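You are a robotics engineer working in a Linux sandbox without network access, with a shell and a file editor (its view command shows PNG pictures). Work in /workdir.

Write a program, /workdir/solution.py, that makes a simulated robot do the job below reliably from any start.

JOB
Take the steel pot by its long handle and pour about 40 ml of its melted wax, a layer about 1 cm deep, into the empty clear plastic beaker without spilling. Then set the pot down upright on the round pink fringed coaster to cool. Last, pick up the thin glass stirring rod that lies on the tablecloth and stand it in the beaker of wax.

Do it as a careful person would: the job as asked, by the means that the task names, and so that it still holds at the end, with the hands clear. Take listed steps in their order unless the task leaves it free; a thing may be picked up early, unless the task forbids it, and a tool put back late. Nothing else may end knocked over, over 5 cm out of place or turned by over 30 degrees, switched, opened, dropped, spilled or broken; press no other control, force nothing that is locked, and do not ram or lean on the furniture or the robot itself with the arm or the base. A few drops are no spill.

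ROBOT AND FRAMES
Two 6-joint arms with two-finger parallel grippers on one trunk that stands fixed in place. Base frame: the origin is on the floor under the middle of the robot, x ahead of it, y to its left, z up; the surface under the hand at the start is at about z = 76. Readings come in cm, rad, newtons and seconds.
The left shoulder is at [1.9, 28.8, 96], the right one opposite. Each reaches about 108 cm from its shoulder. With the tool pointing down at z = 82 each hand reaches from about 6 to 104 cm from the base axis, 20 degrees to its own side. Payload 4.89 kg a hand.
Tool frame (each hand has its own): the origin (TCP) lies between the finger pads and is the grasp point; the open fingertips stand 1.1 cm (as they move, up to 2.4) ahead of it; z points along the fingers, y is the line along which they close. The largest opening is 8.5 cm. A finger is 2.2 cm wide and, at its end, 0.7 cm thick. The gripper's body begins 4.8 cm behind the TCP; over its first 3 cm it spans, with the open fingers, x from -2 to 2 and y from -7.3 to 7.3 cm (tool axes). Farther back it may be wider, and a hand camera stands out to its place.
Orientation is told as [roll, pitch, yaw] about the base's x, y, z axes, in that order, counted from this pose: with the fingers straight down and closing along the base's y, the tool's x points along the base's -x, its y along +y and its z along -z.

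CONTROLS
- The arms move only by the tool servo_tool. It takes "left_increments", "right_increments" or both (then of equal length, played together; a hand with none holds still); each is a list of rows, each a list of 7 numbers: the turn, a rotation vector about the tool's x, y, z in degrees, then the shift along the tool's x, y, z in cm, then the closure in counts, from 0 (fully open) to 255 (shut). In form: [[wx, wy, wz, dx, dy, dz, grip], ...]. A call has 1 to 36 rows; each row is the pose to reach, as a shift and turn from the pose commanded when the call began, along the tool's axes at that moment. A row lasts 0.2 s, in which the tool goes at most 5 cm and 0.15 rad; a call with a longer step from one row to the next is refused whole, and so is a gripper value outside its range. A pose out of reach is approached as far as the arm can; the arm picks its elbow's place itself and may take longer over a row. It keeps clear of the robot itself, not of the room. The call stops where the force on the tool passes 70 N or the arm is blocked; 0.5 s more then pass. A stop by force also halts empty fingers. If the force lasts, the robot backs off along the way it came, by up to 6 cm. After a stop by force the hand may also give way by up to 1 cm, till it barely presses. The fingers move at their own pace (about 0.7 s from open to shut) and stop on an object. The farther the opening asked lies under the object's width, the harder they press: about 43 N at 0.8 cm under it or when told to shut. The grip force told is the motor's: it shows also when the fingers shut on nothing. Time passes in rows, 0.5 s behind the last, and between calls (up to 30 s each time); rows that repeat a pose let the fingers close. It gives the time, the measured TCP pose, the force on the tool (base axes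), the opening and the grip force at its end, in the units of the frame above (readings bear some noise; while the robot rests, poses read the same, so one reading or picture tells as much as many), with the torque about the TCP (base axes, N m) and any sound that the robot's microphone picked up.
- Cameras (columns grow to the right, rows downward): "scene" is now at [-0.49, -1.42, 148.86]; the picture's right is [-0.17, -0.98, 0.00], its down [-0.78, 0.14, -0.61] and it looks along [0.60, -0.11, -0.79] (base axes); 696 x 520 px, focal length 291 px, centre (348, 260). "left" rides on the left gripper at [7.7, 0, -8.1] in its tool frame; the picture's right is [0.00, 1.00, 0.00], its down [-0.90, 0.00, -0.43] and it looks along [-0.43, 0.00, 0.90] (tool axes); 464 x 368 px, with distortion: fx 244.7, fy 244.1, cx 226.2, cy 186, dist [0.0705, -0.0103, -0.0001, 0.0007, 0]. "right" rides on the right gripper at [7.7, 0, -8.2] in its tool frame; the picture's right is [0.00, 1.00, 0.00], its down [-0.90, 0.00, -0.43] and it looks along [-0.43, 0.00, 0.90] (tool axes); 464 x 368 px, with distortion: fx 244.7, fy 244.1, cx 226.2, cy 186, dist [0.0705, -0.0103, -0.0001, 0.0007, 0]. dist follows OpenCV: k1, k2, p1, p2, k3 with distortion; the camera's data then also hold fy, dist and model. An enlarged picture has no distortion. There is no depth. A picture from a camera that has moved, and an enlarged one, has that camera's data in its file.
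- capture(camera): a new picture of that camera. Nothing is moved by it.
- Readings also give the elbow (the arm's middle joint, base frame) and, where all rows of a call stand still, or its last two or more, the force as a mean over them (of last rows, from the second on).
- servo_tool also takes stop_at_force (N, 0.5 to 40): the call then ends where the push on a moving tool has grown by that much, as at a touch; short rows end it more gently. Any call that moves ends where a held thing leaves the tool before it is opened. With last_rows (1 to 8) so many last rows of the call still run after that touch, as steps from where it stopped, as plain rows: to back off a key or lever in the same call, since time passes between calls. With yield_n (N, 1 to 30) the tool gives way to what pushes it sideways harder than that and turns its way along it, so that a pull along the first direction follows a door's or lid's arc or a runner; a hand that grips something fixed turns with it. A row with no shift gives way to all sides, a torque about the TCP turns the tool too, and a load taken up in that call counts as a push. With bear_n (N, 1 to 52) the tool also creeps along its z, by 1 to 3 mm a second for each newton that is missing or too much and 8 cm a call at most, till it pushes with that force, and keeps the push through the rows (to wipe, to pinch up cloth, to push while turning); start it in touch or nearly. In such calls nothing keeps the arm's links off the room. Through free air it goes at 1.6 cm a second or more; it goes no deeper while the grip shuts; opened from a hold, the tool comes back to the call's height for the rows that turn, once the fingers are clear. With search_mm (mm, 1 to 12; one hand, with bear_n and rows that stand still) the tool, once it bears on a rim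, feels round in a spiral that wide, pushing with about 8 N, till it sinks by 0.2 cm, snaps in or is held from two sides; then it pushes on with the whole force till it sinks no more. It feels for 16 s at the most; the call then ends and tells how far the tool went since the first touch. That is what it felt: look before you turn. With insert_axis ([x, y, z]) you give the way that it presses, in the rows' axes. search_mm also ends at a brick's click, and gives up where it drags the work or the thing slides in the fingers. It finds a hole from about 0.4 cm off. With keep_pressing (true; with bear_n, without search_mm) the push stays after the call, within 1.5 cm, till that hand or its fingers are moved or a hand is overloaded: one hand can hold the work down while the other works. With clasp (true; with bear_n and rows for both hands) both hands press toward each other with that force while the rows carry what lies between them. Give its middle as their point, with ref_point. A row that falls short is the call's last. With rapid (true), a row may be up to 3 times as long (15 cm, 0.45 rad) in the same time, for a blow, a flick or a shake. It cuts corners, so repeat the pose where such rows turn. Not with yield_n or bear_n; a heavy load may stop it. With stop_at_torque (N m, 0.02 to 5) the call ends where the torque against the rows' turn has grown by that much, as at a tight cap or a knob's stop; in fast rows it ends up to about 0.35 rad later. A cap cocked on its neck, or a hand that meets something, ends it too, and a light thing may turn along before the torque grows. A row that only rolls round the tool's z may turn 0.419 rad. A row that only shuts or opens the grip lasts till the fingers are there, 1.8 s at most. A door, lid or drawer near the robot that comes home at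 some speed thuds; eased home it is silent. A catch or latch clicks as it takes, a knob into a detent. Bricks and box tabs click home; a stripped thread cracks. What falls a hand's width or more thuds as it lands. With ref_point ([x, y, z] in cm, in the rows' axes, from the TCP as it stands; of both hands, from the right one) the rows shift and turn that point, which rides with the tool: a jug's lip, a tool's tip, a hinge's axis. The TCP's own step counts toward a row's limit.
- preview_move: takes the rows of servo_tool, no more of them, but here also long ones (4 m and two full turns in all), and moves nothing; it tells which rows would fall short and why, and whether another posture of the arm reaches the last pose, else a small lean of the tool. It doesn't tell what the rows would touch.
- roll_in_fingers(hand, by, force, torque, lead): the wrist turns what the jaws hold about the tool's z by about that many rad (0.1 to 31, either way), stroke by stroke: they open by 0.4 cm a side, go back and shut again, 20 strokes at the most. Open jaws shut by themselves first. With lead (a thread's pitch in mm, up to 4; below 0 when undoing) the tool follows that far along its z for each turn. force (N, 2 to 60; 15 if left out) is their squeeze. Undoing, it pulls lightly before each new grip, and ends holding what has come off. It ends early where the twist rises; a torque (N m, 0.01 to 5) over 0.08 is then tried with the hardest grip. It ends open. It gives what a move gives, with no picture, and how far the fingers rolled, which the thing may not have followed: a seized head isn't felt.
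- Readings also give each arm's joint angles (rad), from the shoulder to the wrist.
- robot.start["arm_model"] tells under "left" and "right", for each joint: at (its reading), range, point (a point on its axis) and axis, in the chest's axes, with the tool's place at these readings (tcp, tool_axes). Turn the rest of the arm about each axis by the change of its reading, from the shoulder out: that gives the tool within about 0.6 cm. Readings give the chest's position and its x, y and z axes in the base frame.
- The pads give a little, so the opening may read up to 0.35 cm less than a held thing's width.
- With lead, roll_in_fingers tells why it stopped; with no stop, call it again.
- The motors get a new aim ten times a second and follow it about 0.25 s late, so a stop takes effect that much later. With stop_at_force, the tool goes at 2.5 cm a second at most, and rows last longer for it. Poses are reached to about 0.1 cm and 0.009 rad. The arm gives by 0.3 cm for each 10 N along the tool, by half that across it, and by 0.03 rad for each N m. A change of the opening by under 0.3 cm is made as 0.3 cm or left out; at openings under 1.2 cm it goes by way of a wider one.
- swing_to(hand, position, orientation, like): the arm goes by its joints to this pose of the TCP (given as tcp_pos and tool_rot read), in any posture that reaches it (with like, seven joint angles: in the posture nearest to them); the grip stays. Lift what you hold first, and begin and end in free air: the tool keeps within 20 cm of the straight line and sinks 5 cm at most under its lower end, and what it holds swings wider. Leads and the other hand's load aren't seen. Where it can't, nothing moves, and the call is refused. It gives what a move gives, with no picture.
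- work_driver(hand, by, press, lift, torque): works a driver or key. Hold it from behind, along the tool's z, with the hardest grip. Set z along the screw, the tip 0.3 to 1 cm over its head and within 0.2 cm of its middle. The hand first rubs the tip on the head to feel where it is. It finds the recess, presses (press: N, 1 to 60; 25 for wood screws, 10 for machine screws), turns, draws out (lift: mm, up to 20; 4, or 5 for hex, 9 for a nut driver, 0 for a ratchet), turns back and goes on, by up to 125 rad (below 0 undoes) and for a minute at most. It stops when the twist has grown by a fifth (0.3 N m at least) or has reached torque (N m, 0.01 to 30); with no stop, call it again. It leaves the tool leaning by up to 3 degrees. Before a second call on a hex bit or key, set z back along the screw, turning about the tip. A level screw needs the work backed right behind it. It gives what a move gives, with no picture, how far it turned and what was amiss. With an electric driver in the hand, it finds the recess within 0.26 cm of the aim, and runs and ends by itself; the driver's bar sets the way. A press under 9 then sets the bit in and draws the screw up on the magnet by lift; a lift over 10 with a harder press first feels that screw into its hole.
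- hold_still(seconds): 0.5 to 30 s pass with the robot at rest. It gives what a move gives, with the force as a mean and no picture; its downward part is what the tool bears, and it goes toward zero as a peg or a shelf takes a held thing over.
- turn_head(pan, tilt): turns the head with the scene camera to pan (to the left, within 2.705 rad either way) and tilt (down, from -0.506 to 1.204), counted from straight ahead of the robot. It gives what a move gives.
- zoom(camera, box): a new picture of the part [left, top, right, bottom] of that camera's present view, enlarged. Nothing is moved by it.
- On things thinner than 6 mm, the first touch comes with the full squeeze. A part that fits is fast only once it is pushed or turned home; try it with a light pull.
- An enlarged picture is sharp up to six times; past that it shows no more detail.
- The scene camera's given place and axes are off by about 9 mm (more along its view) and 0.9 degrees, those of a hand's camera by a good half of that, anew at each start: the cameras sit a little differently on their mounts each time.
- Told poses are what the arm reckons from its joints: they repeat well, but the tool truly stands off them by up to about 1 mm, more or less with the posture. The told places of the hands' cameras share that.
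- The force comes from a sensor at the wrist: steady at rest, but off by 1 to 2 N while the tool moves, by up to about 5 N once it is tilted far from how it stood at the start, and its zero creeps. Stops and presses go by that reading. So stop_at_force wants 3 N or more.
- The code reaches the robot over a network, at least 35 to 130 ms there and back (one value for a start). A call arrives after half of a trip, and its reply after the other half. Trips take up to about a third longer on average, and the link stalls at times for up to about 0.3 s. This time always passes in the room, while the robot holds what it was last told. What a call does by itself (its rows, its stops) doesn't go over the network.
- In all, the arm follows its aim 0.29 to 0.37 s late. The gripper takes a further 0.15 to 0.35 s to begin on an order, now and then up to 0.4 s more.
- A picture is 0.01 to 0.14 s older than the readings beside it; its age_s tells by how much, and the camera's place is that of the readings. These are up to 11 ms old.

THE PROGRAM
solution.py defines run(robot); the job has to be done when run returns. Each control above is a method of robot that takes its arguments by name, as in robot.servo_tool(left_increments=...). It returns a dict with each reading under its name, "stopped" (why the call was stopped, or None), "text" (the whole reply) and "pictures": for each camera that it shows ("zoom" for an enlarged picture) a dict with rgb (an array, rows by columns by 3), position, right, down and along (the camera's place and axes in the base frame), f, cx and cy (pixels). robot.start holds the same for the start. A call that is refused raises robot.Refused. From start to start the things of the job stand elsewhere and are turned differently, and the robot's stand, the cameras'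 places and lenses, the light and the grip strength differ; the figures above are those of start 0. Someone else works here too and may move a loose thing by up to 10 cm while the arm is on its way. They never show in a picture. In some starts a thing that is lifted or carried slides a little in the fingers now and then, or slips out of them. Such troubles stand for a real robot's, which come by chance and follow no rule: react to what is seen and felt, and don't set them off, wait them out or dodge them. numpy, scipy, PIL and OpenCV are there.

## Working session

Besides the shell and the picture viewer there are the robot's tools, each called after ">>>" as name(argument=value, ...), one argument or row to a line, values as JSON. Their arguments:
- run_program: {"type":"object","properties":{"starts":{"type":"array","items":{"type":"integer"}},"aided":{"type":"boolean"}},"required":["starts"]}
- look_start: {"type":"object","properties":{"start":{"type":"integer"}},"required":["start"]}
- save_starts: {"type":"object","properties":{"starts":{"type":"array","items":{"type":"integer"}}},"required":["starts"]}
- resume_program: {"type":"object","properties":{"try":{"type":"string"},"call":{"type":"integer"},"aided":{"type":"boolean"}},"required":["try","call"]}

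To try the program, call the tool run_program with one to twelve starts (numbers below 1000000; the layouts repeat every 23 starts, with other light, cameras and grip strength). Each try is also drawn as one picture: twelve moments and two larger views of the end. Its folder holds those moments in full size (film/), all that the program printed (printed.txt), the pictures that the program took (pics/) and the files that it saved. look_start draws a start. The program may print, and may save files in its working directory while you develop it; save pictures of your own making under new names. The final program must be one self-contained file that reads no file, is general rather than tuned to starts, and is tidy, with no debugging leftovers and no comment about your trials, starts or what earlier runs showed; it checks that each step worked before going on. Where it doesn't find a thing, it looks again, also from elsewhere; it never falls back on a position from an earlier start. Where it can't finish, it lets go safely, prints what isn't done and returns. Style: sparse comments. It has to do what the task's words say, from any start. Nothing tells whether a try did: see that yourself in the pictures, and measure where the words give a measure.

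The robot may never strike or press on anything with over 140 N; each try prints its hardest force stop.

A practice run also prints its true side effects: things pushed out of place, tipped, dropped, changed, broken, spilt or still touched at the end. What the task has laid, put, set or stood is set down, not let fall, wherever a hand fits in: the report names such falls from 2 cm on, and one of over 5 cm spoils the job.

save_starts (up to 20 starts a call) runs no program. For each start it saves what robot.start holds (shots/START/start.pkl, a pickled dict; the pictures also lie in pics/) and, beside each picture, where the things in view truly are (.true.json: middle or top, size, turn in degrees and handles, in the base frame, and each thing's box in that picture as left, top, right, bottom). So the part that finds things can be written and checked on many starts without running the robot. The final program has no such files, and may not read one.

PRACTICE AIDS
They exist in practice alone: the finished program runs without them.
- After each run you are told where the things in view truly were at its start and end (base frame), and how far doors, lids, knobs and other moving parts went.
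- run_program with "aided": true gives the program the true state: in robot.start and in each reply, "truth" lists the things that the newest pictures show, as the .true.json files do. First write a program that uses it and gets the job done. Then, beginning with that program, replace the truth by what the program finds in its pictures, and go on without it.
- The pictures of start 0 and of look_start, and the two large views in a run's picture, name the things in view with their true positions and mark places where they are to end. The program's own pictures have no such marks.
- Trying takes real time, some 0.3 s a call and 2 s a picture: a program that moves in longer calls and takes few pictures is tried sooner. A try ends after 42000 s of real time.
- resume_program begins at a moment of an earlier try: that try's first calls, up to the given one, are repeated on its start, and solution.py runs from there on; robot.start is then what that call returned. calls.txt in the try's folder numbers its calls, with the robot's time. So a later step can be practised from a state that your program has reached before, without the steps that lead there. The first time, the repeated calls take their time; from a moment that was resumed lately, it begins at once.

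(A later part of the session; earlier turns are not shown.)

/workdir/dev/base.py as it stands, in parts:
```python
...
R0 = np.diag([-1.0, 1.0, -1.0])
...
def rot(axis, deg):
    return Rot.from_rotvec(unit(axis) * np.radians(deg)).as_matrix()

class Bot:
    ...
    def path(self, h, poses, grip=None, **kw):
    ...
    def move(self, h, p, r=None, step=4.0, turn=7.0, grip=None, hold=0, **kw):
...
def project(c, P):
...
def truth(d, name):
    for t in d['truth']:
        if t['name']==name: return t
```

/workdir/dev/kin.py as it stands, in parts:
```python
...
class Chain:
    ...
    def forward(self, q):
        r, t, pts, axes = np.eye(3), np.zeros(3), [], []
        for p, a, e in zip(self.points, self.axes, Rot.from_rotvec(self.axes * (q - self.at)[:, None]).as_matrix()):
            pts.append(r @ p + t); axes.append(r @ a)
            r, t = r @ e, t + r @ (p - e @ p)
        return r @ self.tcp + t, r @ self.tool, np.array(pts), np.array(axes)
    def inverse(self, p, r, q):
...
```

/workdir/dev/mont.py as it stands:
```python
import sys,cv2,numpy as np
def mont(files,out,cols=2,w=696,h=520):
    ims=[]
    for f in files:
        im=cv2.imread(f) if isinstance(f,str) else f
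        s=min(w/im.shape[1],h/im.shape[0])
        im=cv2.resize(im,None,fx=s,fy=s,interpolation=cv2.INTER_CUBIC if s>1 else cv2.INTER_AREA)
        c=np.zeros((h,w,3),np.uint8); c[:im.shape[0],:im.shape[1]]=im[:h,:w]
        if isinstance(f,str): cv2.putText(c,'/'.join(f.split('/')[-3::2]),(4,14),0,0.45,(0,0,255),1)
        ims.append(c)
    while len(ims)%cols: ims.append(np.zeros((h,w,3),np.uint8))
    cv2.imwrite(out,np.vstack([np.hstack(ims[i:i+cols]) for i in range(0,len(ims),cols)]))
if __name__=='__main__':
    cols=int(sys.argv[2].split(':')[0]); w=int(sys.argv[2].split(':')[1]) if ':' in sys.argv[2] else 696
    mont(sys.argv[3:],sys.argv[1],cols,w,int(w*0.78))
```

>>> run_program(
  starts=[0],
  aided=true,
)

```text
start 0: the program ran to its end; ended at 240 s after 57 calls; force stops 0; side effects: none; picture: runs/006_start0/film.png
truly, at the start (base frame, cm): melting pot middle [78.2, 12.4, 86.4], turned -109.0 degrees; plastic beaker middle [76.8, -5.5, 81.6], turned -132.0 degrees; fringed coaster middle [52.3, -2.5, 76.2], turned 61.0 degrees; glass stirring rod middle [43.0, -23.0, 76.2], turned -90.0 degrees; wax beaker top [76.8, -5.5, 77.5], turned -132.0 degrees; power strip switch middle [61.9, 26.2, 79.0], turned to 12.0 degrees (shut -12.0, open 12.0); hot plate plug middle [70.0, 26.3, 79.0], turned -90.0 degrees; empty tealight tin middle [77.5, 30.6, 86.8], turned -93.0 degrees; power strip middle [66.3, 26.3, 77.4], turned -90.0 degrees; hot plate cord middle [63.8, 20.7, 74.9]; paper tissue middle [68.1, -21.4, 76.7], its own corners [[68.5, -16.4, 76.6], [68.1, -16.4, 76.6], [68.1, -16.4, 76.7], [68.5, -16.5, 76.7]], 29% lying open; paper tissue middle [67.4, -20.2, 76.5], its own corners [[68.8, -15.4, 76.2],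 [68.4, -15.4, 76.2], [68.4, -15.4, 76.3], [68.8, -15.5, 76.4]], 28% lying open; empty tealight tin middle [80.1, 29.5, 87.2], turned -80.0 degrees; paper tissue middle [67.3, -18.7, 76.2], its own corners [[69.5, -14.2, 76.0], [69.1, -14.1, 76.1], [69.0, -14.1, 76.1], [69.4, -14.3, 76.2]], 29% lying open; empty tealight tin middle [75.0, 34.6, 85.5], turned -90.0 degrees; empty tealight tin middle [74.9, 37.8, 87.0], turned -107.0 degrees
truly, at the end (base frame, cm): melting pot middle [78.3, 12.4, 86.4], turned -109.0 degrees; plastic beaker middle [76.8, -5.5, 81.6], turned -132.0 degrees; fringed coaster middle [52.3, -2.5, 76.2], turned 61.0 degrees; glass stirring rod middle [43.0, -23.0, 76.2], turned -90.0 degrees; wax beaker top [76.8, -5.5, 77.5], turned -132.0 degrees; empty tealight tin middle [76.3, 30.2, 84.7], turned -73.0 degrees; empty tealight tin middle [77.5, 30.6, 86.8], turned -93.0 degrees; empty tealight tin middle [80.1, 29.5, 87.2], turned -80.0 degrees; power strip switch middle [61.9, 26.2, 79.0], turned to 12.0 degrees (shut -12.0, open 12.0); power strip middle [66.3, 26.3, 77.4], turned -90.0 degrees; hot plate middle [83.0, 11.0, 79.6], turned -90.0 degrees; hot plate cord middle [63.8, 20.7, 74.9]; empty tealight tin middle [82.9, 31.5, 87.8], turned -76.0 degrees; heat dial middle [78.6, 4.9, 78.2], turned to 0.0 degrees (shut 0.0, open 180.0); empty tealight tin middle [80.9, 32.0, 85.8], turned -88.0 degrees; empty tealight tin middle [83.5, 30.2, 84.0], turned -79.0 degrees
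truly, parts that move: power strip switch turns from -12 (shut) to 12 (open) degrees: 12 at the start, 12 to 12 on the way, 12 at the end; heat dial turns from 0 (shut) to 180 (open) degrees: 0 at the start, 0 to 0 on the way, 0 at the end
.007, 1.044, 2.817] [-0.1, 2.2, 2.1] [-0.08, 0.33, -0.27] 5.52 0.0
gripped ([78.2, 12.4, 86.4], -109.0, 0, [83.2, 89.7]) [71.06, 14.8, 89.05] [-0.012, 1.042, 2.799] [-0.8, 2.8, 2.1] [-0.13, 0.26, -0.34] 3.19 42.0
lifted ([78.1, 12.5, 90.3], -109.0, 2, [86.7, 94.0]) [71.06, 14.82, 93.08] [-0.005, 1.054, 2.805] [-0.1, 2.1, 0.3] [0.02, 0.57, -0.3] 3.19 42.4
held ([78.1, 12.4, 90.3], -109.0, 2, [86.6, 94.0]) [71.06, 14.83, 93.09] [-0.005, 1.054, 2.805] [-0.1, 2.2, 0.4] [0.02, 0.57, -0.3] 3.19 42.5
held ([78.1, 12.4, 90.3], -109.0, 2, [86.6, 94.0]) [71.06, 14.83, 93.08] [-0.005, 1.054, 2.805] [0.2, 2.3, 0.1] [0.0, 0.56, -0.34] 3.19 41.9
end ([78.2, 12.4, 86.4], -109.0, 0, [83.2, 89.7]) [71.14, 14.86, 95.06] [0.008, 1.047, 2.819] [0.5, 2.3, 2.0] [-0.07, 0.36, -0.33] 5.52 0.1
there ([78.2, 12.4, 86.4], -109.0, 0, [83.2, 89.7]) [70.18, 15.23, 89.22] [0.009, 1.116, 2.819] [0.6, 2.8, 2.4] [-0.07, 0.43, -0.39] 5.52 0.1
gripped ([78.2, 12.4, 86.4], -109.0, 0, [83.2, 89.7]) [70.19, 15.14, 89.1] [-0.01, 1.123, 2.801] [0.4, 3.1, 2.9] [-0.09, 0.45, -0.4] 3.17 42.1
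lifted ([78.1, 12.4, 90.5], -109.0, 1, [87.1, 93.8]) [70.15, 15.16, 93.19] [0.005, 1.117, 2.815] [0.3, 2.8, -0.1] [-0.02, 0.57, -0.4] 3.17 42.2
held ([78.1, 12.4, 90.5], -109.0, 1, [87.1, 93.8]) [70.14, 15.16, 93.19] [0.005, 1.117, 2.815] [0.3, 3.0, -0.3] [-0.04, 0.55, -0.43] 3.17 42.2
held ([78.1, 12.4, 90.5], -109.0, 1, [87.1, 93.8]) [70.15, 15.16, 93.19] [0.005, 1.117, 2.815] [0.2, 2.8, -0.3] [-0.02, 0.54, -0.4] 3.17 41.6
end ([78.2, 12.4, 86.4], -109.0, 0, [83.2, 89.7]) [70.08, 15.2, 95.14] [-0.014, 1.115, 2.798] [-0.5, 3.2, 1.3] [-0.15, 0.21, -0.42] 5.52 0.1
there ([78.2, 12.4, 86.4], -109.0, 0, [83.2, 89.7]) [68.91, 15.55, 89.24] [-0.009, 1.313, 2.804] [-0.4, 3.1, 2.2] [0.0, 0.38, -0.41] 5.47 0.1
gripped ([78.2, 12.4, 86.4], -109.0, 0, [83.1, 89.7]) [68.92, 15.64, 89.35] [0.023, 1.311, 2.834] [-0.9, 2.9, 4.6] [-0.03, 0.33, -0.45] 2.83 42.6
lifted ([77.4, 12.6, 88.4], -110.0, 15, [81.6, 95.3]) [68.97, 15.53, 93.28] [-0.007, 1.302, 2.798] [-0.1, 2.7, 1.5] [-0.05, 0.39, -0.47] 2.83 42.4
held ([77.4, 12.6, 88.5], -110.0, 15, [81.6, 95.3]) [68.97, 15.53, 93.28] [-0.009, 1.304, 2.796] [-0.3, 3.0, 1.5] [-0.07, 0.33, -0.46] 2.83 42.7
held ([77.4, 12.6, 88.5], -110.0, 15, [81.6, 95.3]) [68.97, 15.54, 93.28] [-0.009, 1.304, 2.796] [-0.2, 2.8, 1.5] [-0.05, 0.34, -0.42] 2.83 42.4
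end ([78.3, 12.4, 86.4], -109.0, 0, [83.2, 89.7]) [68.92, 15.61, 95.33] [0.009, 1.302, 2.821] [-0.1, 2.7, 2.2] [-0.03, 0.36, -0.4] 5.52 0.0
```

```bash
cd /workdir; head -8 runs/006_start0/printed.txt; ls runs/006_start0/pics | grep png | tr '\n' ' '; python3 dev/mont.py view/a.png 3:600 $(ls runs/006_start0/pics/*_zoom.png) $(ls runs/006_start0/pics/*_left.png | sed -n '3p;5p;11p')
```

```text
swing [ 0.18  0.14  0.    1.73 -0.19 -1.43 -0.07] [0.178, 0.147, 0.0, 1.731, -0.19, -1.435, -0.075] 5.5 None
flipped ([78.2, 12.4, 86.4], -109.0, 0, [83.2, 89.7]) [61.99, 14.97, 106.0] [-0.002, 1.081, 2.807] [0.0, 1.8, 2.1] [-0.02, 0.33, -0.23] 8.52 0.0
there ([78.2, 12.4, 86.4], -109.0, 0, [83.2, 89.7]) [71.09, 14.87, 89.15] [0.007, 1.044, 2.817] [-0.1, 2.2, 2.1] [-0.08, 0.33, -0.27] 5.52 0.0
gripped ([78.2, 12.4, 86.4], -109.0, 0, [83.2, 89.7]) [71.06, 14.8, 89.05] [-0.012, 1.042, 2.799] [-0.8, 2.8, 2.1] [-0.13, 0.26, -0.34] 3.19 42.0
lifted ([78.1, 12.5, 90.3], -109.0, 2, [86.7, 94.0]) [71.06, 14.82, 93.08] [-0.005, 1.054, 2.805] [-0.1, 2.1, 0.3] [0.02, 0.57, -0.3] 3.19 42.4
held ([78.1, 12.4, 90.3], -109.0, 2, [86.6, 94.0]) [71.06, 14.83, 93.09] [-0.005, 1.054, 2.805] [-0.1, 2.2, 0.4] [0.02, 0.57, -0.3] 3.19 42.5
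held ([78.1, 12.4, 90.3], -109.0, 2, [86.6, 94.0]) [71.06, 14.83, 93.08] [-0.005, 1.054, 2.805] [0.2, 2.3, 0.1] [0.0, 0.56, -0.34] 3.19 41.9
end ([78.2, 12.4, 86.4], -109.0, 0, [83.2, 89.7]) [71.14, 14.86, 95.06] [0.008, 1.047, 2.819] [0.5, 2.3, 2.0] [-0.07, 0.36, -0.33] 5.52 0.1
000_left.png 000_right.png 000_scene.png 004_left.png 007_left.png 011_left.png 012_zoom.png 016_left.png 019_left.png 022_left.png 027_left.png 030_left.png 034_left.png 035_zoom.png 039_left.png 042_left.png 045_left.png 049_left.png 053_left.png 056_left.png 057_zoom.png 060_left.png 063_left.png 066_left.png 070_left.png 
```

View /workdir/view/a.png

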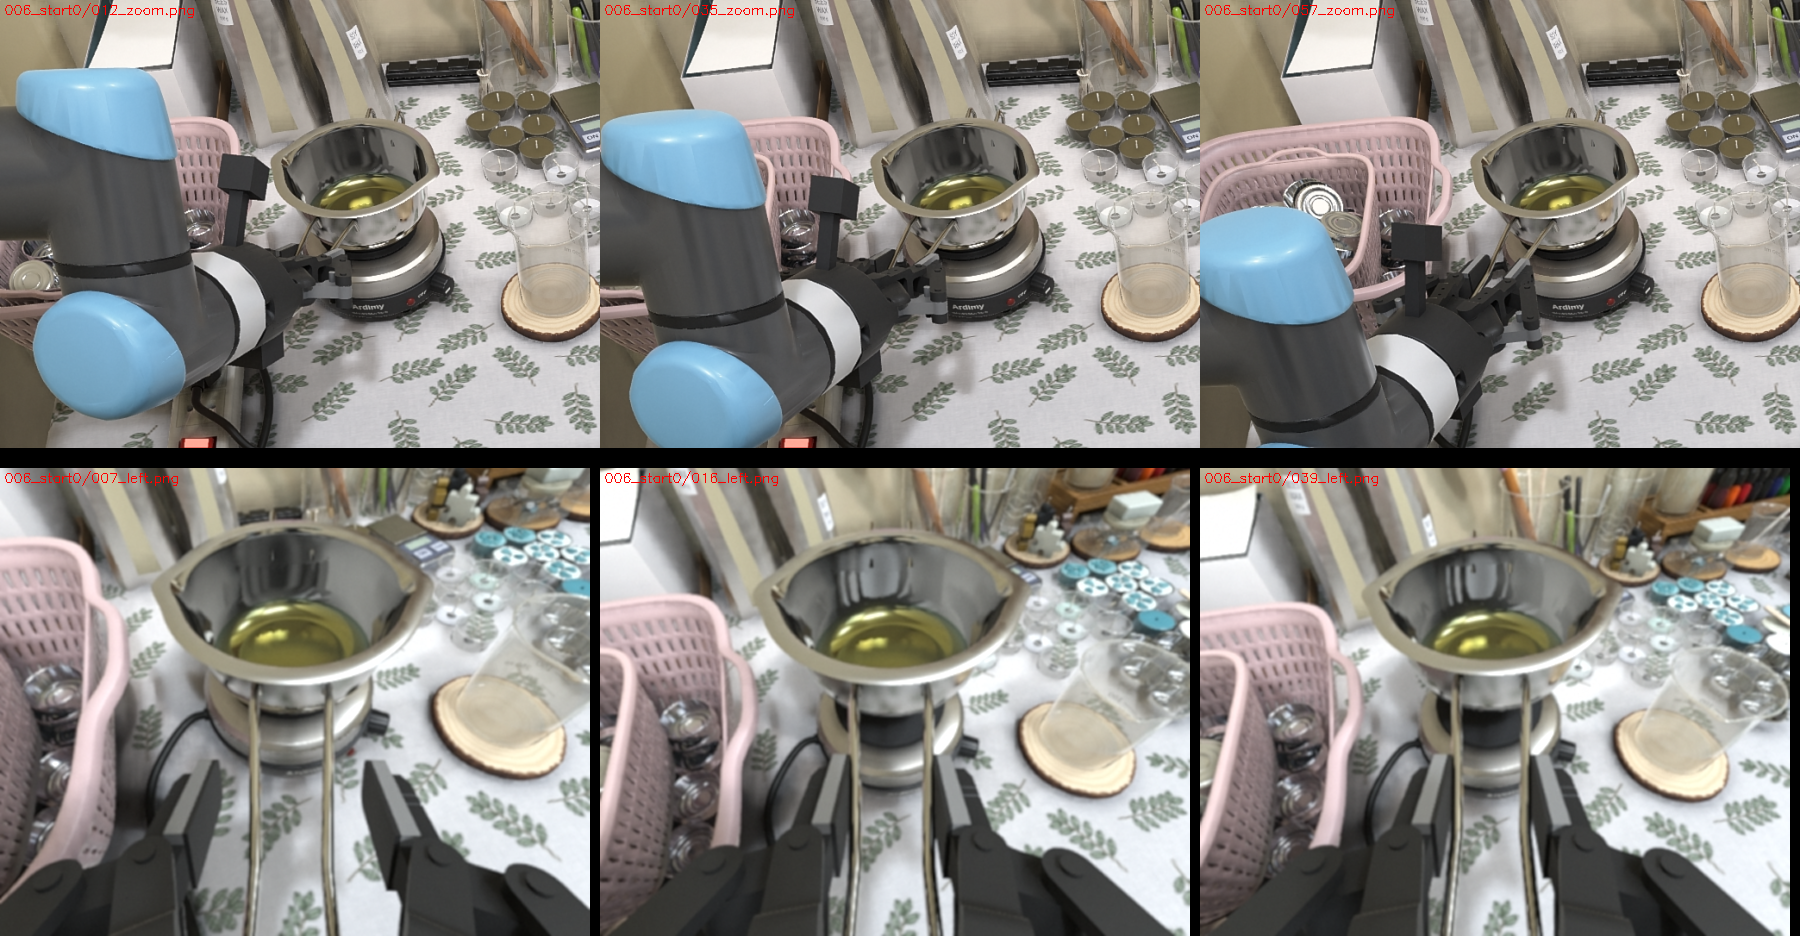

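```bash
cd /workdir; cat dev/base.py dev/kin.py > solution.py; cat >> solution.py <<'EOF'

import pickle
FL=np.diag([-1.,-1,1])
def run(robot):
    b = Bot(robot)
    K=Chain(robot.start,'left')
    shots=[]
    def swing(q):
        p,r,_,_=K.forward(q)
        b.last=robot.swing_to(hand='left',position=list(p),orientation=list(Rot.from_matrix(r@R0).as_euler('xyz')),like=list(q))
    def zoom(h,P,half,c):
        u,v=project(c,P)[0]
        return robot.zoom(camera=h,box=[u-half*1.26,v-half,u+half*1.26,v+half])
    t=truth(robot.start,'melting pot')
    B=np.array(truth(robot.start,'plastic beaker')['centre']); B[2]=77.5
    b.move('right',[55,-35,110])
    yaw=t['yaw']+90; Rp=rot([0,0,1],yaw)
    q1=K.inverse(np.array([62,15,106.]),Rp@rot([0,1,0],-62)@R0@FL,[0.2,0,0,1.6,-0.5,-1.57,0])
    swing(q1)
    O=np.array(t['centre'])+Rp@[5,0,0]; O[2]=83.2
    Rg=rot([0,1,0],-63)@R0@FL; g=np.array([-13.2,0,5.95])
    R=Rp@Rg; G=O+Rp@g
    b.move('left',G+[0,0,6],R,grip=90)
    b.move('left',G,R,step=1,hold=2,stop_at_force=4)
    b.move('left',G,R,grip=255)
    b.move('left',G+[0,0,3],R,step=0.5)
    b.move('left',G+[0,0,8],R,step=1)
    Rr=rot([0,0,1],65)@rot([0,1,0],-42)@R0
    Pr=B+rot([0,0,1],65)@[-13,0,11.5]
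    b.move('right',Pr+[0,0,8],Rr); b.move('right',Pr,Rr,step=2)
    lip=np.array([0,-7.0,6.3])
    def pose(th):
        Rq=Rp@rot([1,0,0],th)
        L=B+Rp@[0,0.8,0]; L[2]=86.2+np.interp(th,[0,30,45,55,90],[8.5,6.2,4.2,2.8,2.2])
        return L+Rq@(g-lip), Rq@Rg
    b.move('left',*pose(0),step=1.5)
    b.path('left',[pose(a) for a in np.arange(2,45,2)])
    cr=robot.capture(camera='right')['pictures']['right']
    for th in np.arange(46,80,1.5):
        b.path('left',[pose(th-1),pose(th-0.5),pose(th)])
        lv=[]
        for k in range(2):
            z=zoom('right',B+[0,0,5],92,cr); w=truth(z,'wax beaker'); lv.append(w and w['top'][2])
            shots.append((th,b.last['time_s'],w,z['pictures']['zoom']))
            b.last=robot.hold_still(seconds=1.5)
        z=robot.capture(camera='left'); t=truth(z,'melting pot'); w=truth(z,'wax beaker')
        shots.append((th,b.last['time_s'],w,z['pictures']['left']))
        print(th,lv,w,t['tilt'],t['centre'],b.last['left_wrist_force'],b.last['left_ft_torque'],b.last['text'].count('sound'))
        if w and w['top'][2]>78.6: break
    b.path('left',[pose(a) for a in np.arange(th,0,-3)])
    z=zoom('right',B+[0,0,2],50,cr); print(z['truth'])
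    robot.capture(camera='left')
    pickle.dump(shots,open('shots.pkl','wb'))
EOF
```

```text
(no output)
```

>>> run_program(
  starts=[0],
  aided=true,
)

```text
start 0: the program ran to its end; ended at 161 s after 153 calls; force stops 0; side effects: melting pot is still touched; picture: runs/007_start0/film.png
truly, at the start (base frame, cm): melting pot middle [78.2, 12.4, 86.4], turned -109.0 degrees; plastic beaker middle [76.8, -5.5, 81.6], turned -132.0 degrees; fringed coaster middle [52.3, -2.5, 76.2], turned 61.0 degrees; glass stirring rod middle [43.0, -23.0, 76.2], turned -90.0 degrees; wax beaker top [76.8, -5.5, 77.5], turned -132.0 degrees; power strip switch middle [61.9, 26.2, 79.0], turned to 12.0 degrees (shut -12.0, open 12.0); hot plate plug middle [70.0, 26.3, 79.0], turned -90.0 degrees; empty tealight tin middle [77.5, 30.6, 86.8], turned -93.0 degrees; power strip middle [66.3, 26.3, 77.4], turned -90.0 degrees; hot plate cord middle [63.8, 20.7, 74.9]; paper tissue middle [68.1, -21.4, 76.7], its own corners [[68.5, -16.4, 76.6], [68.1, -16.4, 76.6], [68.1, -16.4, 76.7], [68.5, -16.5, 76.7]], 29% lying open; paper tissue middle [67.4, -20.2, 76.5], its own corners [[68.8, -15.4, 76.2], [68.4, -15.4, 76.2], [68.4, -15.4, 76.3], [68.8, -15.5, 76.4]], 28% lying open; empty tealight tin middle [80.1, 29.5, 87.2], turned -80.0 degrees; paper tissue middle [67.3, -18.7, 76.2], its own corners [[69.5, -14.2, 76.0], [69.1, -14.1, 76.1], [69.0, -14.1, 76.1], [69.4, -14.3, 76.2]], 29% lying open; empty tealight tin middle [75.0, 34.6, 85.5], turned -90.0 degrees; empty tealight tin middle [74.9, 37.8, 87.0], turned -107.0 degrees
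truly, at the end (base frame, cm): melting pot middle [74.8, 3.3, 91.1], turned -109.0 degrees; plastic beaker middle [76.8, -5.5, 81.6], turned -132.0 degrees; fringed coaster middle [52.3, -2.5, 76.2], turned 61.0 degrees; glass stirring rod middle [43.0, -23.0, 76.2], turned -90.0 degrees; wax beaker top [76.8, -5.5, 77.5], turned -132.0 degrees; paper tissue middle [68.1, -21.4, 76.7], its own corners [[68.5, -16.4, 76.6], [68.1, -16.4, 76.6], [68.1, -16.4, 76.7], [68.5, -16.5, 76.7]], 29% lying open; paper tissue middle [67.4, -20.2, 76.5], its own corners [[68.8, -15.4, 76.2], [68.4, -15.4, 76.2], [68.4, -15.4, 76.3], [68.8, -15.5, 76.4]], 28% lying open; paper tissue middle [67.3, -18.7, 76.2], its own corners [[69.5, -14.2, 76.0], [69.1, -14.1, 76.1], [69.0, -14.1, 76.1], [69.4, -14.3, 76.2]], 29% lying open; wicked tealight tin middle [77.5, -16.8, 77.0], turned 126.0 degrees; wicked tealight tin middle [79.4, -20.3, 77.0], turned -57.0 degrees; wicked tealight tin middle [81.4, -16.8, 77.0], turned 172.0 degrees; wicked tealight tin middle [79.8, -24.3, 77.1], turned -157.0 degrees; wicked tealight tin middle [76.7, -28.1, 77.0], turned 4.0 degrees; wood slice coaster middle [76.4, -5.1, 76.5], turned -50.0 degrees; wicked tealight tin middle [84.5, -19.2, 77.0], turned -22.0 degrees; wicked tealight tin middle [83.5, -23.0, 77.1], turned -70.0 degrees
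truly, parts that move: power strip switch turns from -12 (shut) to 12 (open) degrees: 12 at the start, 12 to 12 on the way, 12 at the end; heat dial turns from 0 (shut) to 180 (open) degrees: 0 at the start, 0 to 0 on the way, 0 at the end
me': 'plastic beaker', 'centre': [76.8, -5.5, 81.6], 'size': [7.3, 7.1, 9.1], 'yaw': -132.0, 'tilt': 0, 'foot_top_z': [77.1, 86.2]}, {'name': 'fringed coaster', 'centre': [52.3, -2.5, 76.2], 'size': [11.4, 11.4, 0.4], 'yaw': 61.0, 'tilt': 0, 'foot_top_z': [76.0, 76.4]}, {'name': 'glass stirring rod', 'centre': [43.0, -23.0, 76.2], 'size': [0.5, 0.5, 16.0], 'yaw': -90.0, 'tilt': 90, 'foot_top_z': [76.0, 76.5]}, {'name': 'wax beaker', 'top': [76.8, -5.5, 77.5], 'size': [4.6, 4.6], 'yaw': -132.0}, {'name': 'paper tissue', 'centre': [68.1, -21.4, 76.7], 'corners': [[72.3, -18.3, 76.3], [68.1, -16.4, 76.6], [64.2, -24.8, 76.9], [67.8, -26.7, 76.0]], 'top_z': 78.1, 'own_corners': [[68.5, -16.4, 76.6], [68.1, -16.4, 76.6], [68.1, -16.4, 76.7], [68.5, -16.5, 76.7]], 'lies_open': 0.29}, {'name': 'paper tissue', 'centre': [67.4, -20.2, 76.5], 'corners': [[72.1, -18.1, 76.1], [68.4, -15.4, 76.2], [62.9, -22.7, 76.6], [66.1, -25.4, 76.0]], 'top_z': 77.9, 'own_corners': [[68.8, -15.4, 76.2], [68.4, -15.4, 76.2], [68.4, -15.4, 76.3], [68.8, -15.5, 76.4]], 'lies_open': 0.28}, {'name': 'paper tissue', 'centre': [67.3, -18.7, 76.2], 'corners': [[72.3, -17.4, 76.1], [69.1, -14.1, 76.1], [62.4, -20.5, 76.0], [65.2, -23.7, 76.1]], 'top_z': 77.3, 'own_corners': [[69.5, -14.2, 76.0], [69.1, -14.1, 76.1], [69.0, -14.1, 76.1], [69.4, -14.3, 76.2]], 'lies_open': 0.29}, {'name': 'wicked tealight tin', 'centre': [77.5, -16.8, 77.0], 'size': [3.8, 3.8, 2.1], 'yaw': 126.0, 'tilt': 0, 'foot_top_z': [76.0, 78.1]}, {'name': 'wicked tealight tin', 'centre': [79.4, -20.3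, 77.0], 'size': [3.8, 3.8, 2.1], 'yaw': -57.0, 'tilt': 0, 'foot_top_z': [76.0, 78.1]}, {'name': 'wicked tealight tin', 'centre': [81.4, -16.8, 77.0], 'size': [3.8, 3.8, 2.1], 'yaw': 172.0, 'tilt': 0, 'foot_top_z': [76.0, 78.1]}, {'name': 'wicked tealight tin', 'centre': [79.8, -24.3, 77.1], 'size': [3.8, 3.8, 2.1], 'yaw': -157.0, 'tilt': 0, 'foot_top_z': [76.0, 78.1]}, {'name': 'wicked tealight tin', 'centre': [76.7, -28.1, 77.0], 'size': [3.8, 3.8, 2.1], 'yaw': 4.0, 'tilt': 0, 'foot_top_z': [76.0, 78.1]}, {'name': 'wood slice coaster', 'centre': [76.4, -5.1, 76.5], 'size': [9.8, 9.8, 1.1], 'yaw': -50.0, 'tilt': 0, 'foot_top_z': [76.0, 77.1]}, {'name': 'wicked tealight tin', 'centre': [84.5, -19.2, 77.0], 'size': [3.8, 3.8, 2.1], 'yaw': -22.0, 'tilt': 0, 'foot_top_z': [76.0, 78.1]}, {'name': 'wicked tealight tin', 'centre': [83.5, -23.0, 77.1], 'size': [3.8, 3.8, 2.1], 'yaw': -70.0, 'tilt': 0, 'foot_top_z': [76.0, 78.1]}]
```

```bash
cd /workdir; cut -c1-220 runs/007_start0/printed.txt | sed "s/{'name': 'wax beaker', //" | head -24; python3 -c "
import pickle,sys; sys.path.insert(0,'dev')
from mont import *
S=pickle.load(open('runs/007_start0/shots.pkl','rb'))
ims=[]
def lab(s,flip):
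    im=s[3]['rgb'][:,:,::-1]
    im=(im[::-1,::-1] if flip else im).copy(); cv2.putText(im,str(s[0]),(5,25),0,0.8,(0,0,255),2); return im
idx=[3,9,12,15,18,22]
mont([lab(S[3*i],1) for i in idx]+[lab(S[3*i+2],0) for i in idx],'view/a.png',3,560,450)
"
```

```text
46.0 [77.5, 77.5] 'top': [76.8, -5.5, 77.5], 'size': [4.6, 4.6], 'yaw': -132.0} 43 [75.0, 3.9, 92.5] [-0.1, 3.0, -0.3] [-0.1, 0.63, -0.43] 0
47.5 [77.5, 77.5] 'top': [76.8, -5.5, 77.5], 'size': [4.6, 4.6], 'yaw': -132.0} 44 [75.0, 3.7, 92.6] [0.0, 3.4, -0.2] [-0.12, 0.65, -0.47] 0
49.0 [77.5, 77.5] 'top': [76.8, -5.5, 77.5], 'size': [4.6, 4.6], 'yaw': -132.0} 46 [74.9, 3.7, 92.6] [0.0, 2.8, -0.3] [-0.1, 0.63, -0.39] 0
50.5 [77.5, 77.5] 'top': [76.8, -5.5, 77.5], 'size': [4.6, 4.6], 'yaw': -132.0} 47 [74.9, 3.6, 92.5] [0.2, 3.0, -0.6] [-0.11, 0.57, -0.43] 0
52.0 [77.5, 77.5] 'top': [76.8, -5.5, 77.5], 'size': [4.6, 4.6], 'yaw': -132.0} 49 [74.9, 3.5, 92.5] [-0.1, 3.5, -0.4] [-0.13, 0.56, -0.49] 0
53.5 [77.5, 77.5] 'top': [76.8, -5.5, 77.5], 'size': [4.6, 4.6], 'yaw': -132.0} 50 [74.9, 3.5, 92.5] [0.3, 2.8, -0.8] [-0.1, 0.52, -0.4] 0
55.0 [77.5, 77.5] 'top': [76.8, -5.5, 77.5], 'size': [4.6, 4.6], 'yaw': -132.0} 51 [74.9, 3.3, 92.5] [0.0, 2.7, -0.1] [-0.11, 0.59, -0.38] 0
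56.5 [77.5, 77.5] 'top': [76.8, -5.5, 77.5], 'size': [4.6, 4.6], 'yaw': -132.0} 53 [74.8, 3.3, 92.5] [0.0, 3.3, -0.1] [-0.12, 0.59, -0.47] 0
58.0 [77.5, 77.5] 'top': [76.8, -5.5, 77.5], 'size': [4.6, 4.6], 'yaw': -132.0} 55 [74.8, 3.2, 92.8] [0.4, 3.4, -0.4] [-0.12, 0.55, -0.49] 0
59.5 [77.5, 77.5] 'top': [76.8, -5.5, 77.5], 'size': [4.6, 4.6], 'yaw': -132.0} 56 [74.7, 3.1, 92.9] [0.3, 3.6, 0.3] [-0.12, 0.63, -0.5] 0
61.0 [77.5, 77.5] 'top': [76.8, -5.5, 77.5], 'size': [4.6, 4.6], 'yaw': -132.0} 57 [74.7, 3.0, 93.1] [0.8, 3.1, -0.1] [-0.12, 0.58, -0.43] 0
62.5 [77.5, 77.5] 'top': [76.8, -5.5, 77.5], 'size': [4.6, 4.6], 'yaw': -132.0} 59 [74.7, 2.9, 93.2] [0.1, 3.4, -0.3] [-0.12, 0.52, -0.47] 0
64.0 [77.5, 77.5] 'top': [76.8, -5.5, 77.5], 'size': [4.6, 4.6], 'yaw': -132.0} 60 [74.6, 2.8, 93.3] [0.7, 3.6, -0.1] [-0.11, 0.55, -0.5] 0
65.5 [77.5, 77.5] 'top': [76.8, -5.5, 77.5], 'size': [4.6, 4.6], 'yaw': -132.0} 62 [74.7, 2.8, 93.5] [-0.2, 3.2, 0.1] [-0.1, 0.56, -0.47] 0
67.0 [77.5, 77.5] 'top': [76.8, -5.5, 77.5], 'size': [4.6, 4.6], 'yaw': -132.0} 63 [74.6, 2.5, 93.6] [0.1, 3.1, 0.2] [-0.09, 0.58, -0.44] 0
68.5 [77.5, 77.5] 'top': [76.8, -5.5, 77.5], 'size': [4.6, 4.6], 'yaw': -132.0} 65 [74.5, 2.5, 93.8] [0.3, 3.6, -0.4] [-0.1, 0.51, -0.51] 0
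70.0 [77.5, 77.5] 'top': [76.8, -5.5, 77.5], 'size': [4.6, 4.6], 'yaw': -132.0} 66 [74.5, 2.2, 93.9] [0.3, 3.1, 0.0] [-0.09, 0.54, -0.45] 0
71.5 [77.5, 77.5] 'top': [76.8, -5.5, 77.5], 'size': [4.6, 4.6], 'yaw': -132.0} 68 [74.4, 2.3, 94.0] [-0.3, 3.3, -0.1] [-0.1, 0.5, -0.5] 0
73.0 [77.5, 77.5] 'top': [76.8, -5.5, 77.5], 'size': [4.6, 4.6], 'yaw': -132.0} 69 [74.4, 2.0, 94.0] [0.3, 3.0, 0.5] [-0.09, 0.6, -0.42] 0
74.5 [77.5, 77.5] 'top': [76.8, -5.5, 77.5], 'size': [4.6, 4.6], 'yaw': -132.0} 71 [74.4, 1.9, 94.3] [0.1, 3.9, -0.1] [-0.08, 0.51, -0.57] 0
76.0 [77.5, 77.5] 'top': [76.8, -5.5, 77.5], 'size': [4.6, 4.6], 'yaw': -132.0} 72 [74.3, 1.8, 94.3] [-0.1, 3.4, -0.2] [-0.08, 0.5, -0.51] 0
77.5 [77.5, 77.5] 'top': [76.8, -5.5, 77.5], 'size': [4.6, 4.6], 'yaw': -132.0} 74 [74.3, 1.6, 94.5] [0.1, 3.6, 0.0] [-0.07, 0.53, -0.51] 0
79.0 [77.5, 77.5] 'top': [76.8, -5.5, 77.5], 'size': [4.6, 4.6], 'yaw': -132.0} 75 [74.2, 1.5, 94.5] [0.5, 3.5, 0.2] [-0.08, 0.55, -0.51] 0
[{'name': 'melting pot', 'centre': [74.8, 3.3, 91.1], 'size': [12.4, 28.9, 6.5], 'yaw': -109.0, 'tilt': 4, 'foot_top_z': [86.8, 95.4], 'handles': [[67.0, 6.1, 94.2]]}, {'name': 'plastic beaker', 'centre': [76.8, -5.5, 81
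```

View /workdir/view/a.png

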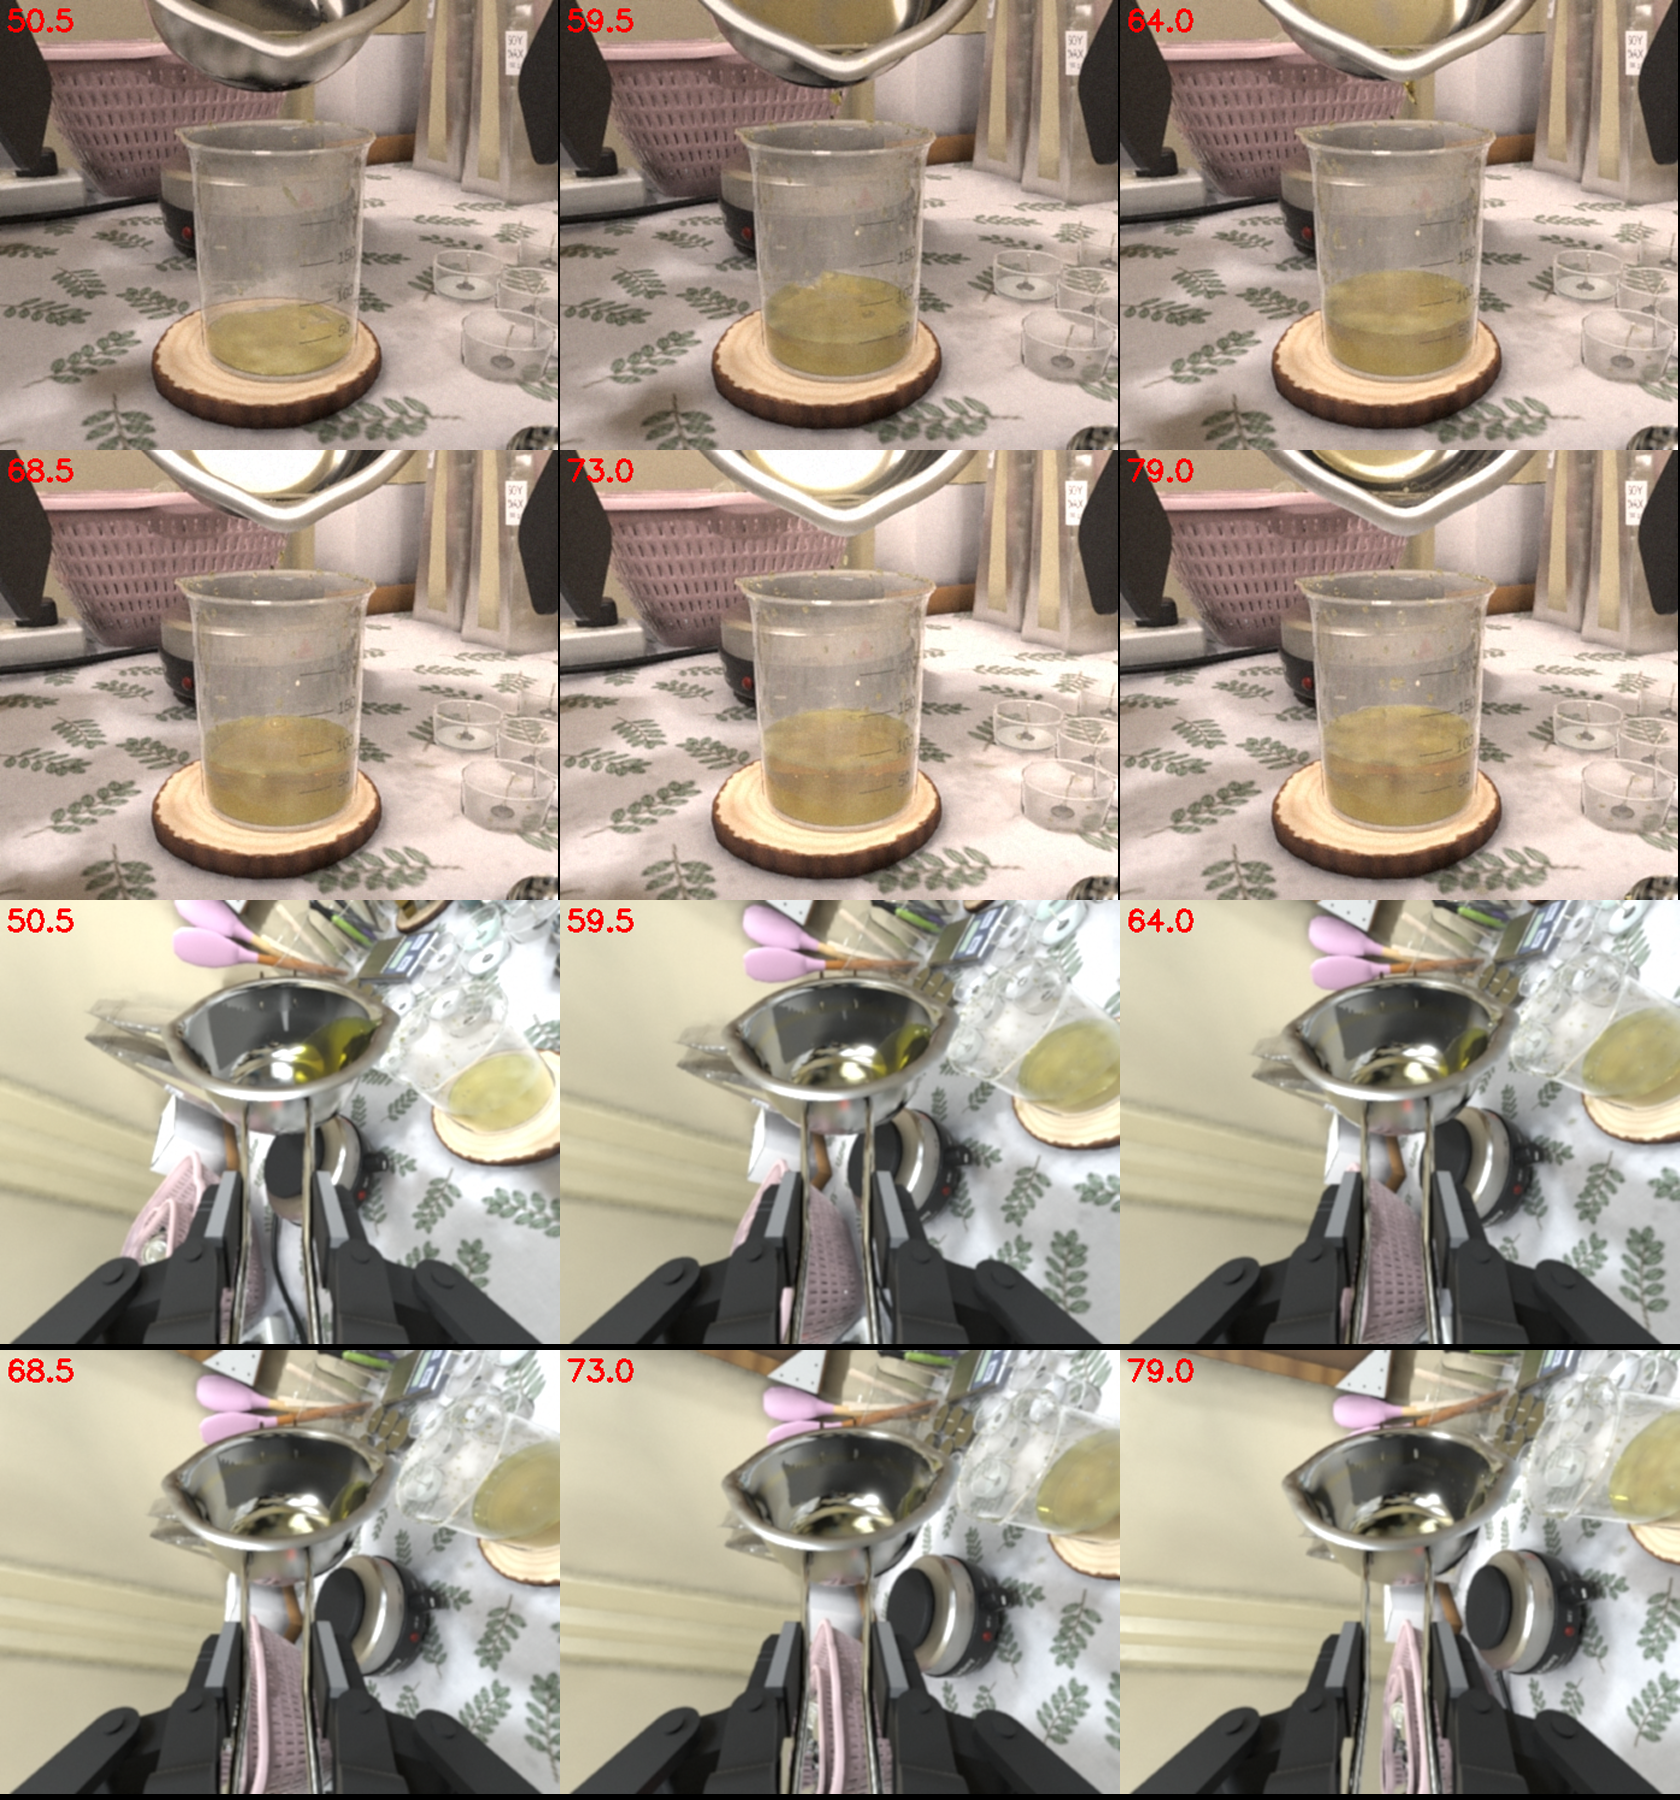

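```bash
cd /workdir; python3 -c "
import pickle,sys; sys.path.insert(0,'dev')
from mont import *
from cal import *
S=pickle.load(open('runs/007_start0/shots.pkl','rb'))
def lab(s):
    im=s[3]['rgb'][::-1,::-1,::-1][20:340,110:350].copy(); cv2.putText(im,f'{s[0]} {s[1]}',(5,20),0,0.6,(0,0,255),2); return im
ims=[lab(S[3*i+k]) for i in range(0,9) for k in (0,1)]
cv2.imwrite('view/a.png',cv2.resize(np.vstack([np.hstack(ims[i:i+6]) for i in (0,6,12)]),None,fx=1.35,fy=1.35,interpolation=cv2.INTER_CUBIC))
"; ls runs/007_start0/pics/*.png | tail -3; python3 dev/mont.py view/b.png 2:900 $(ls runs/007_start0/pics/*.png | tail -2)
```

```text
runs/007_start0/pics/174_left.png
runs/007_start0/pics/177_zoom.png
runs/007_start0/pics/178_left.png
```

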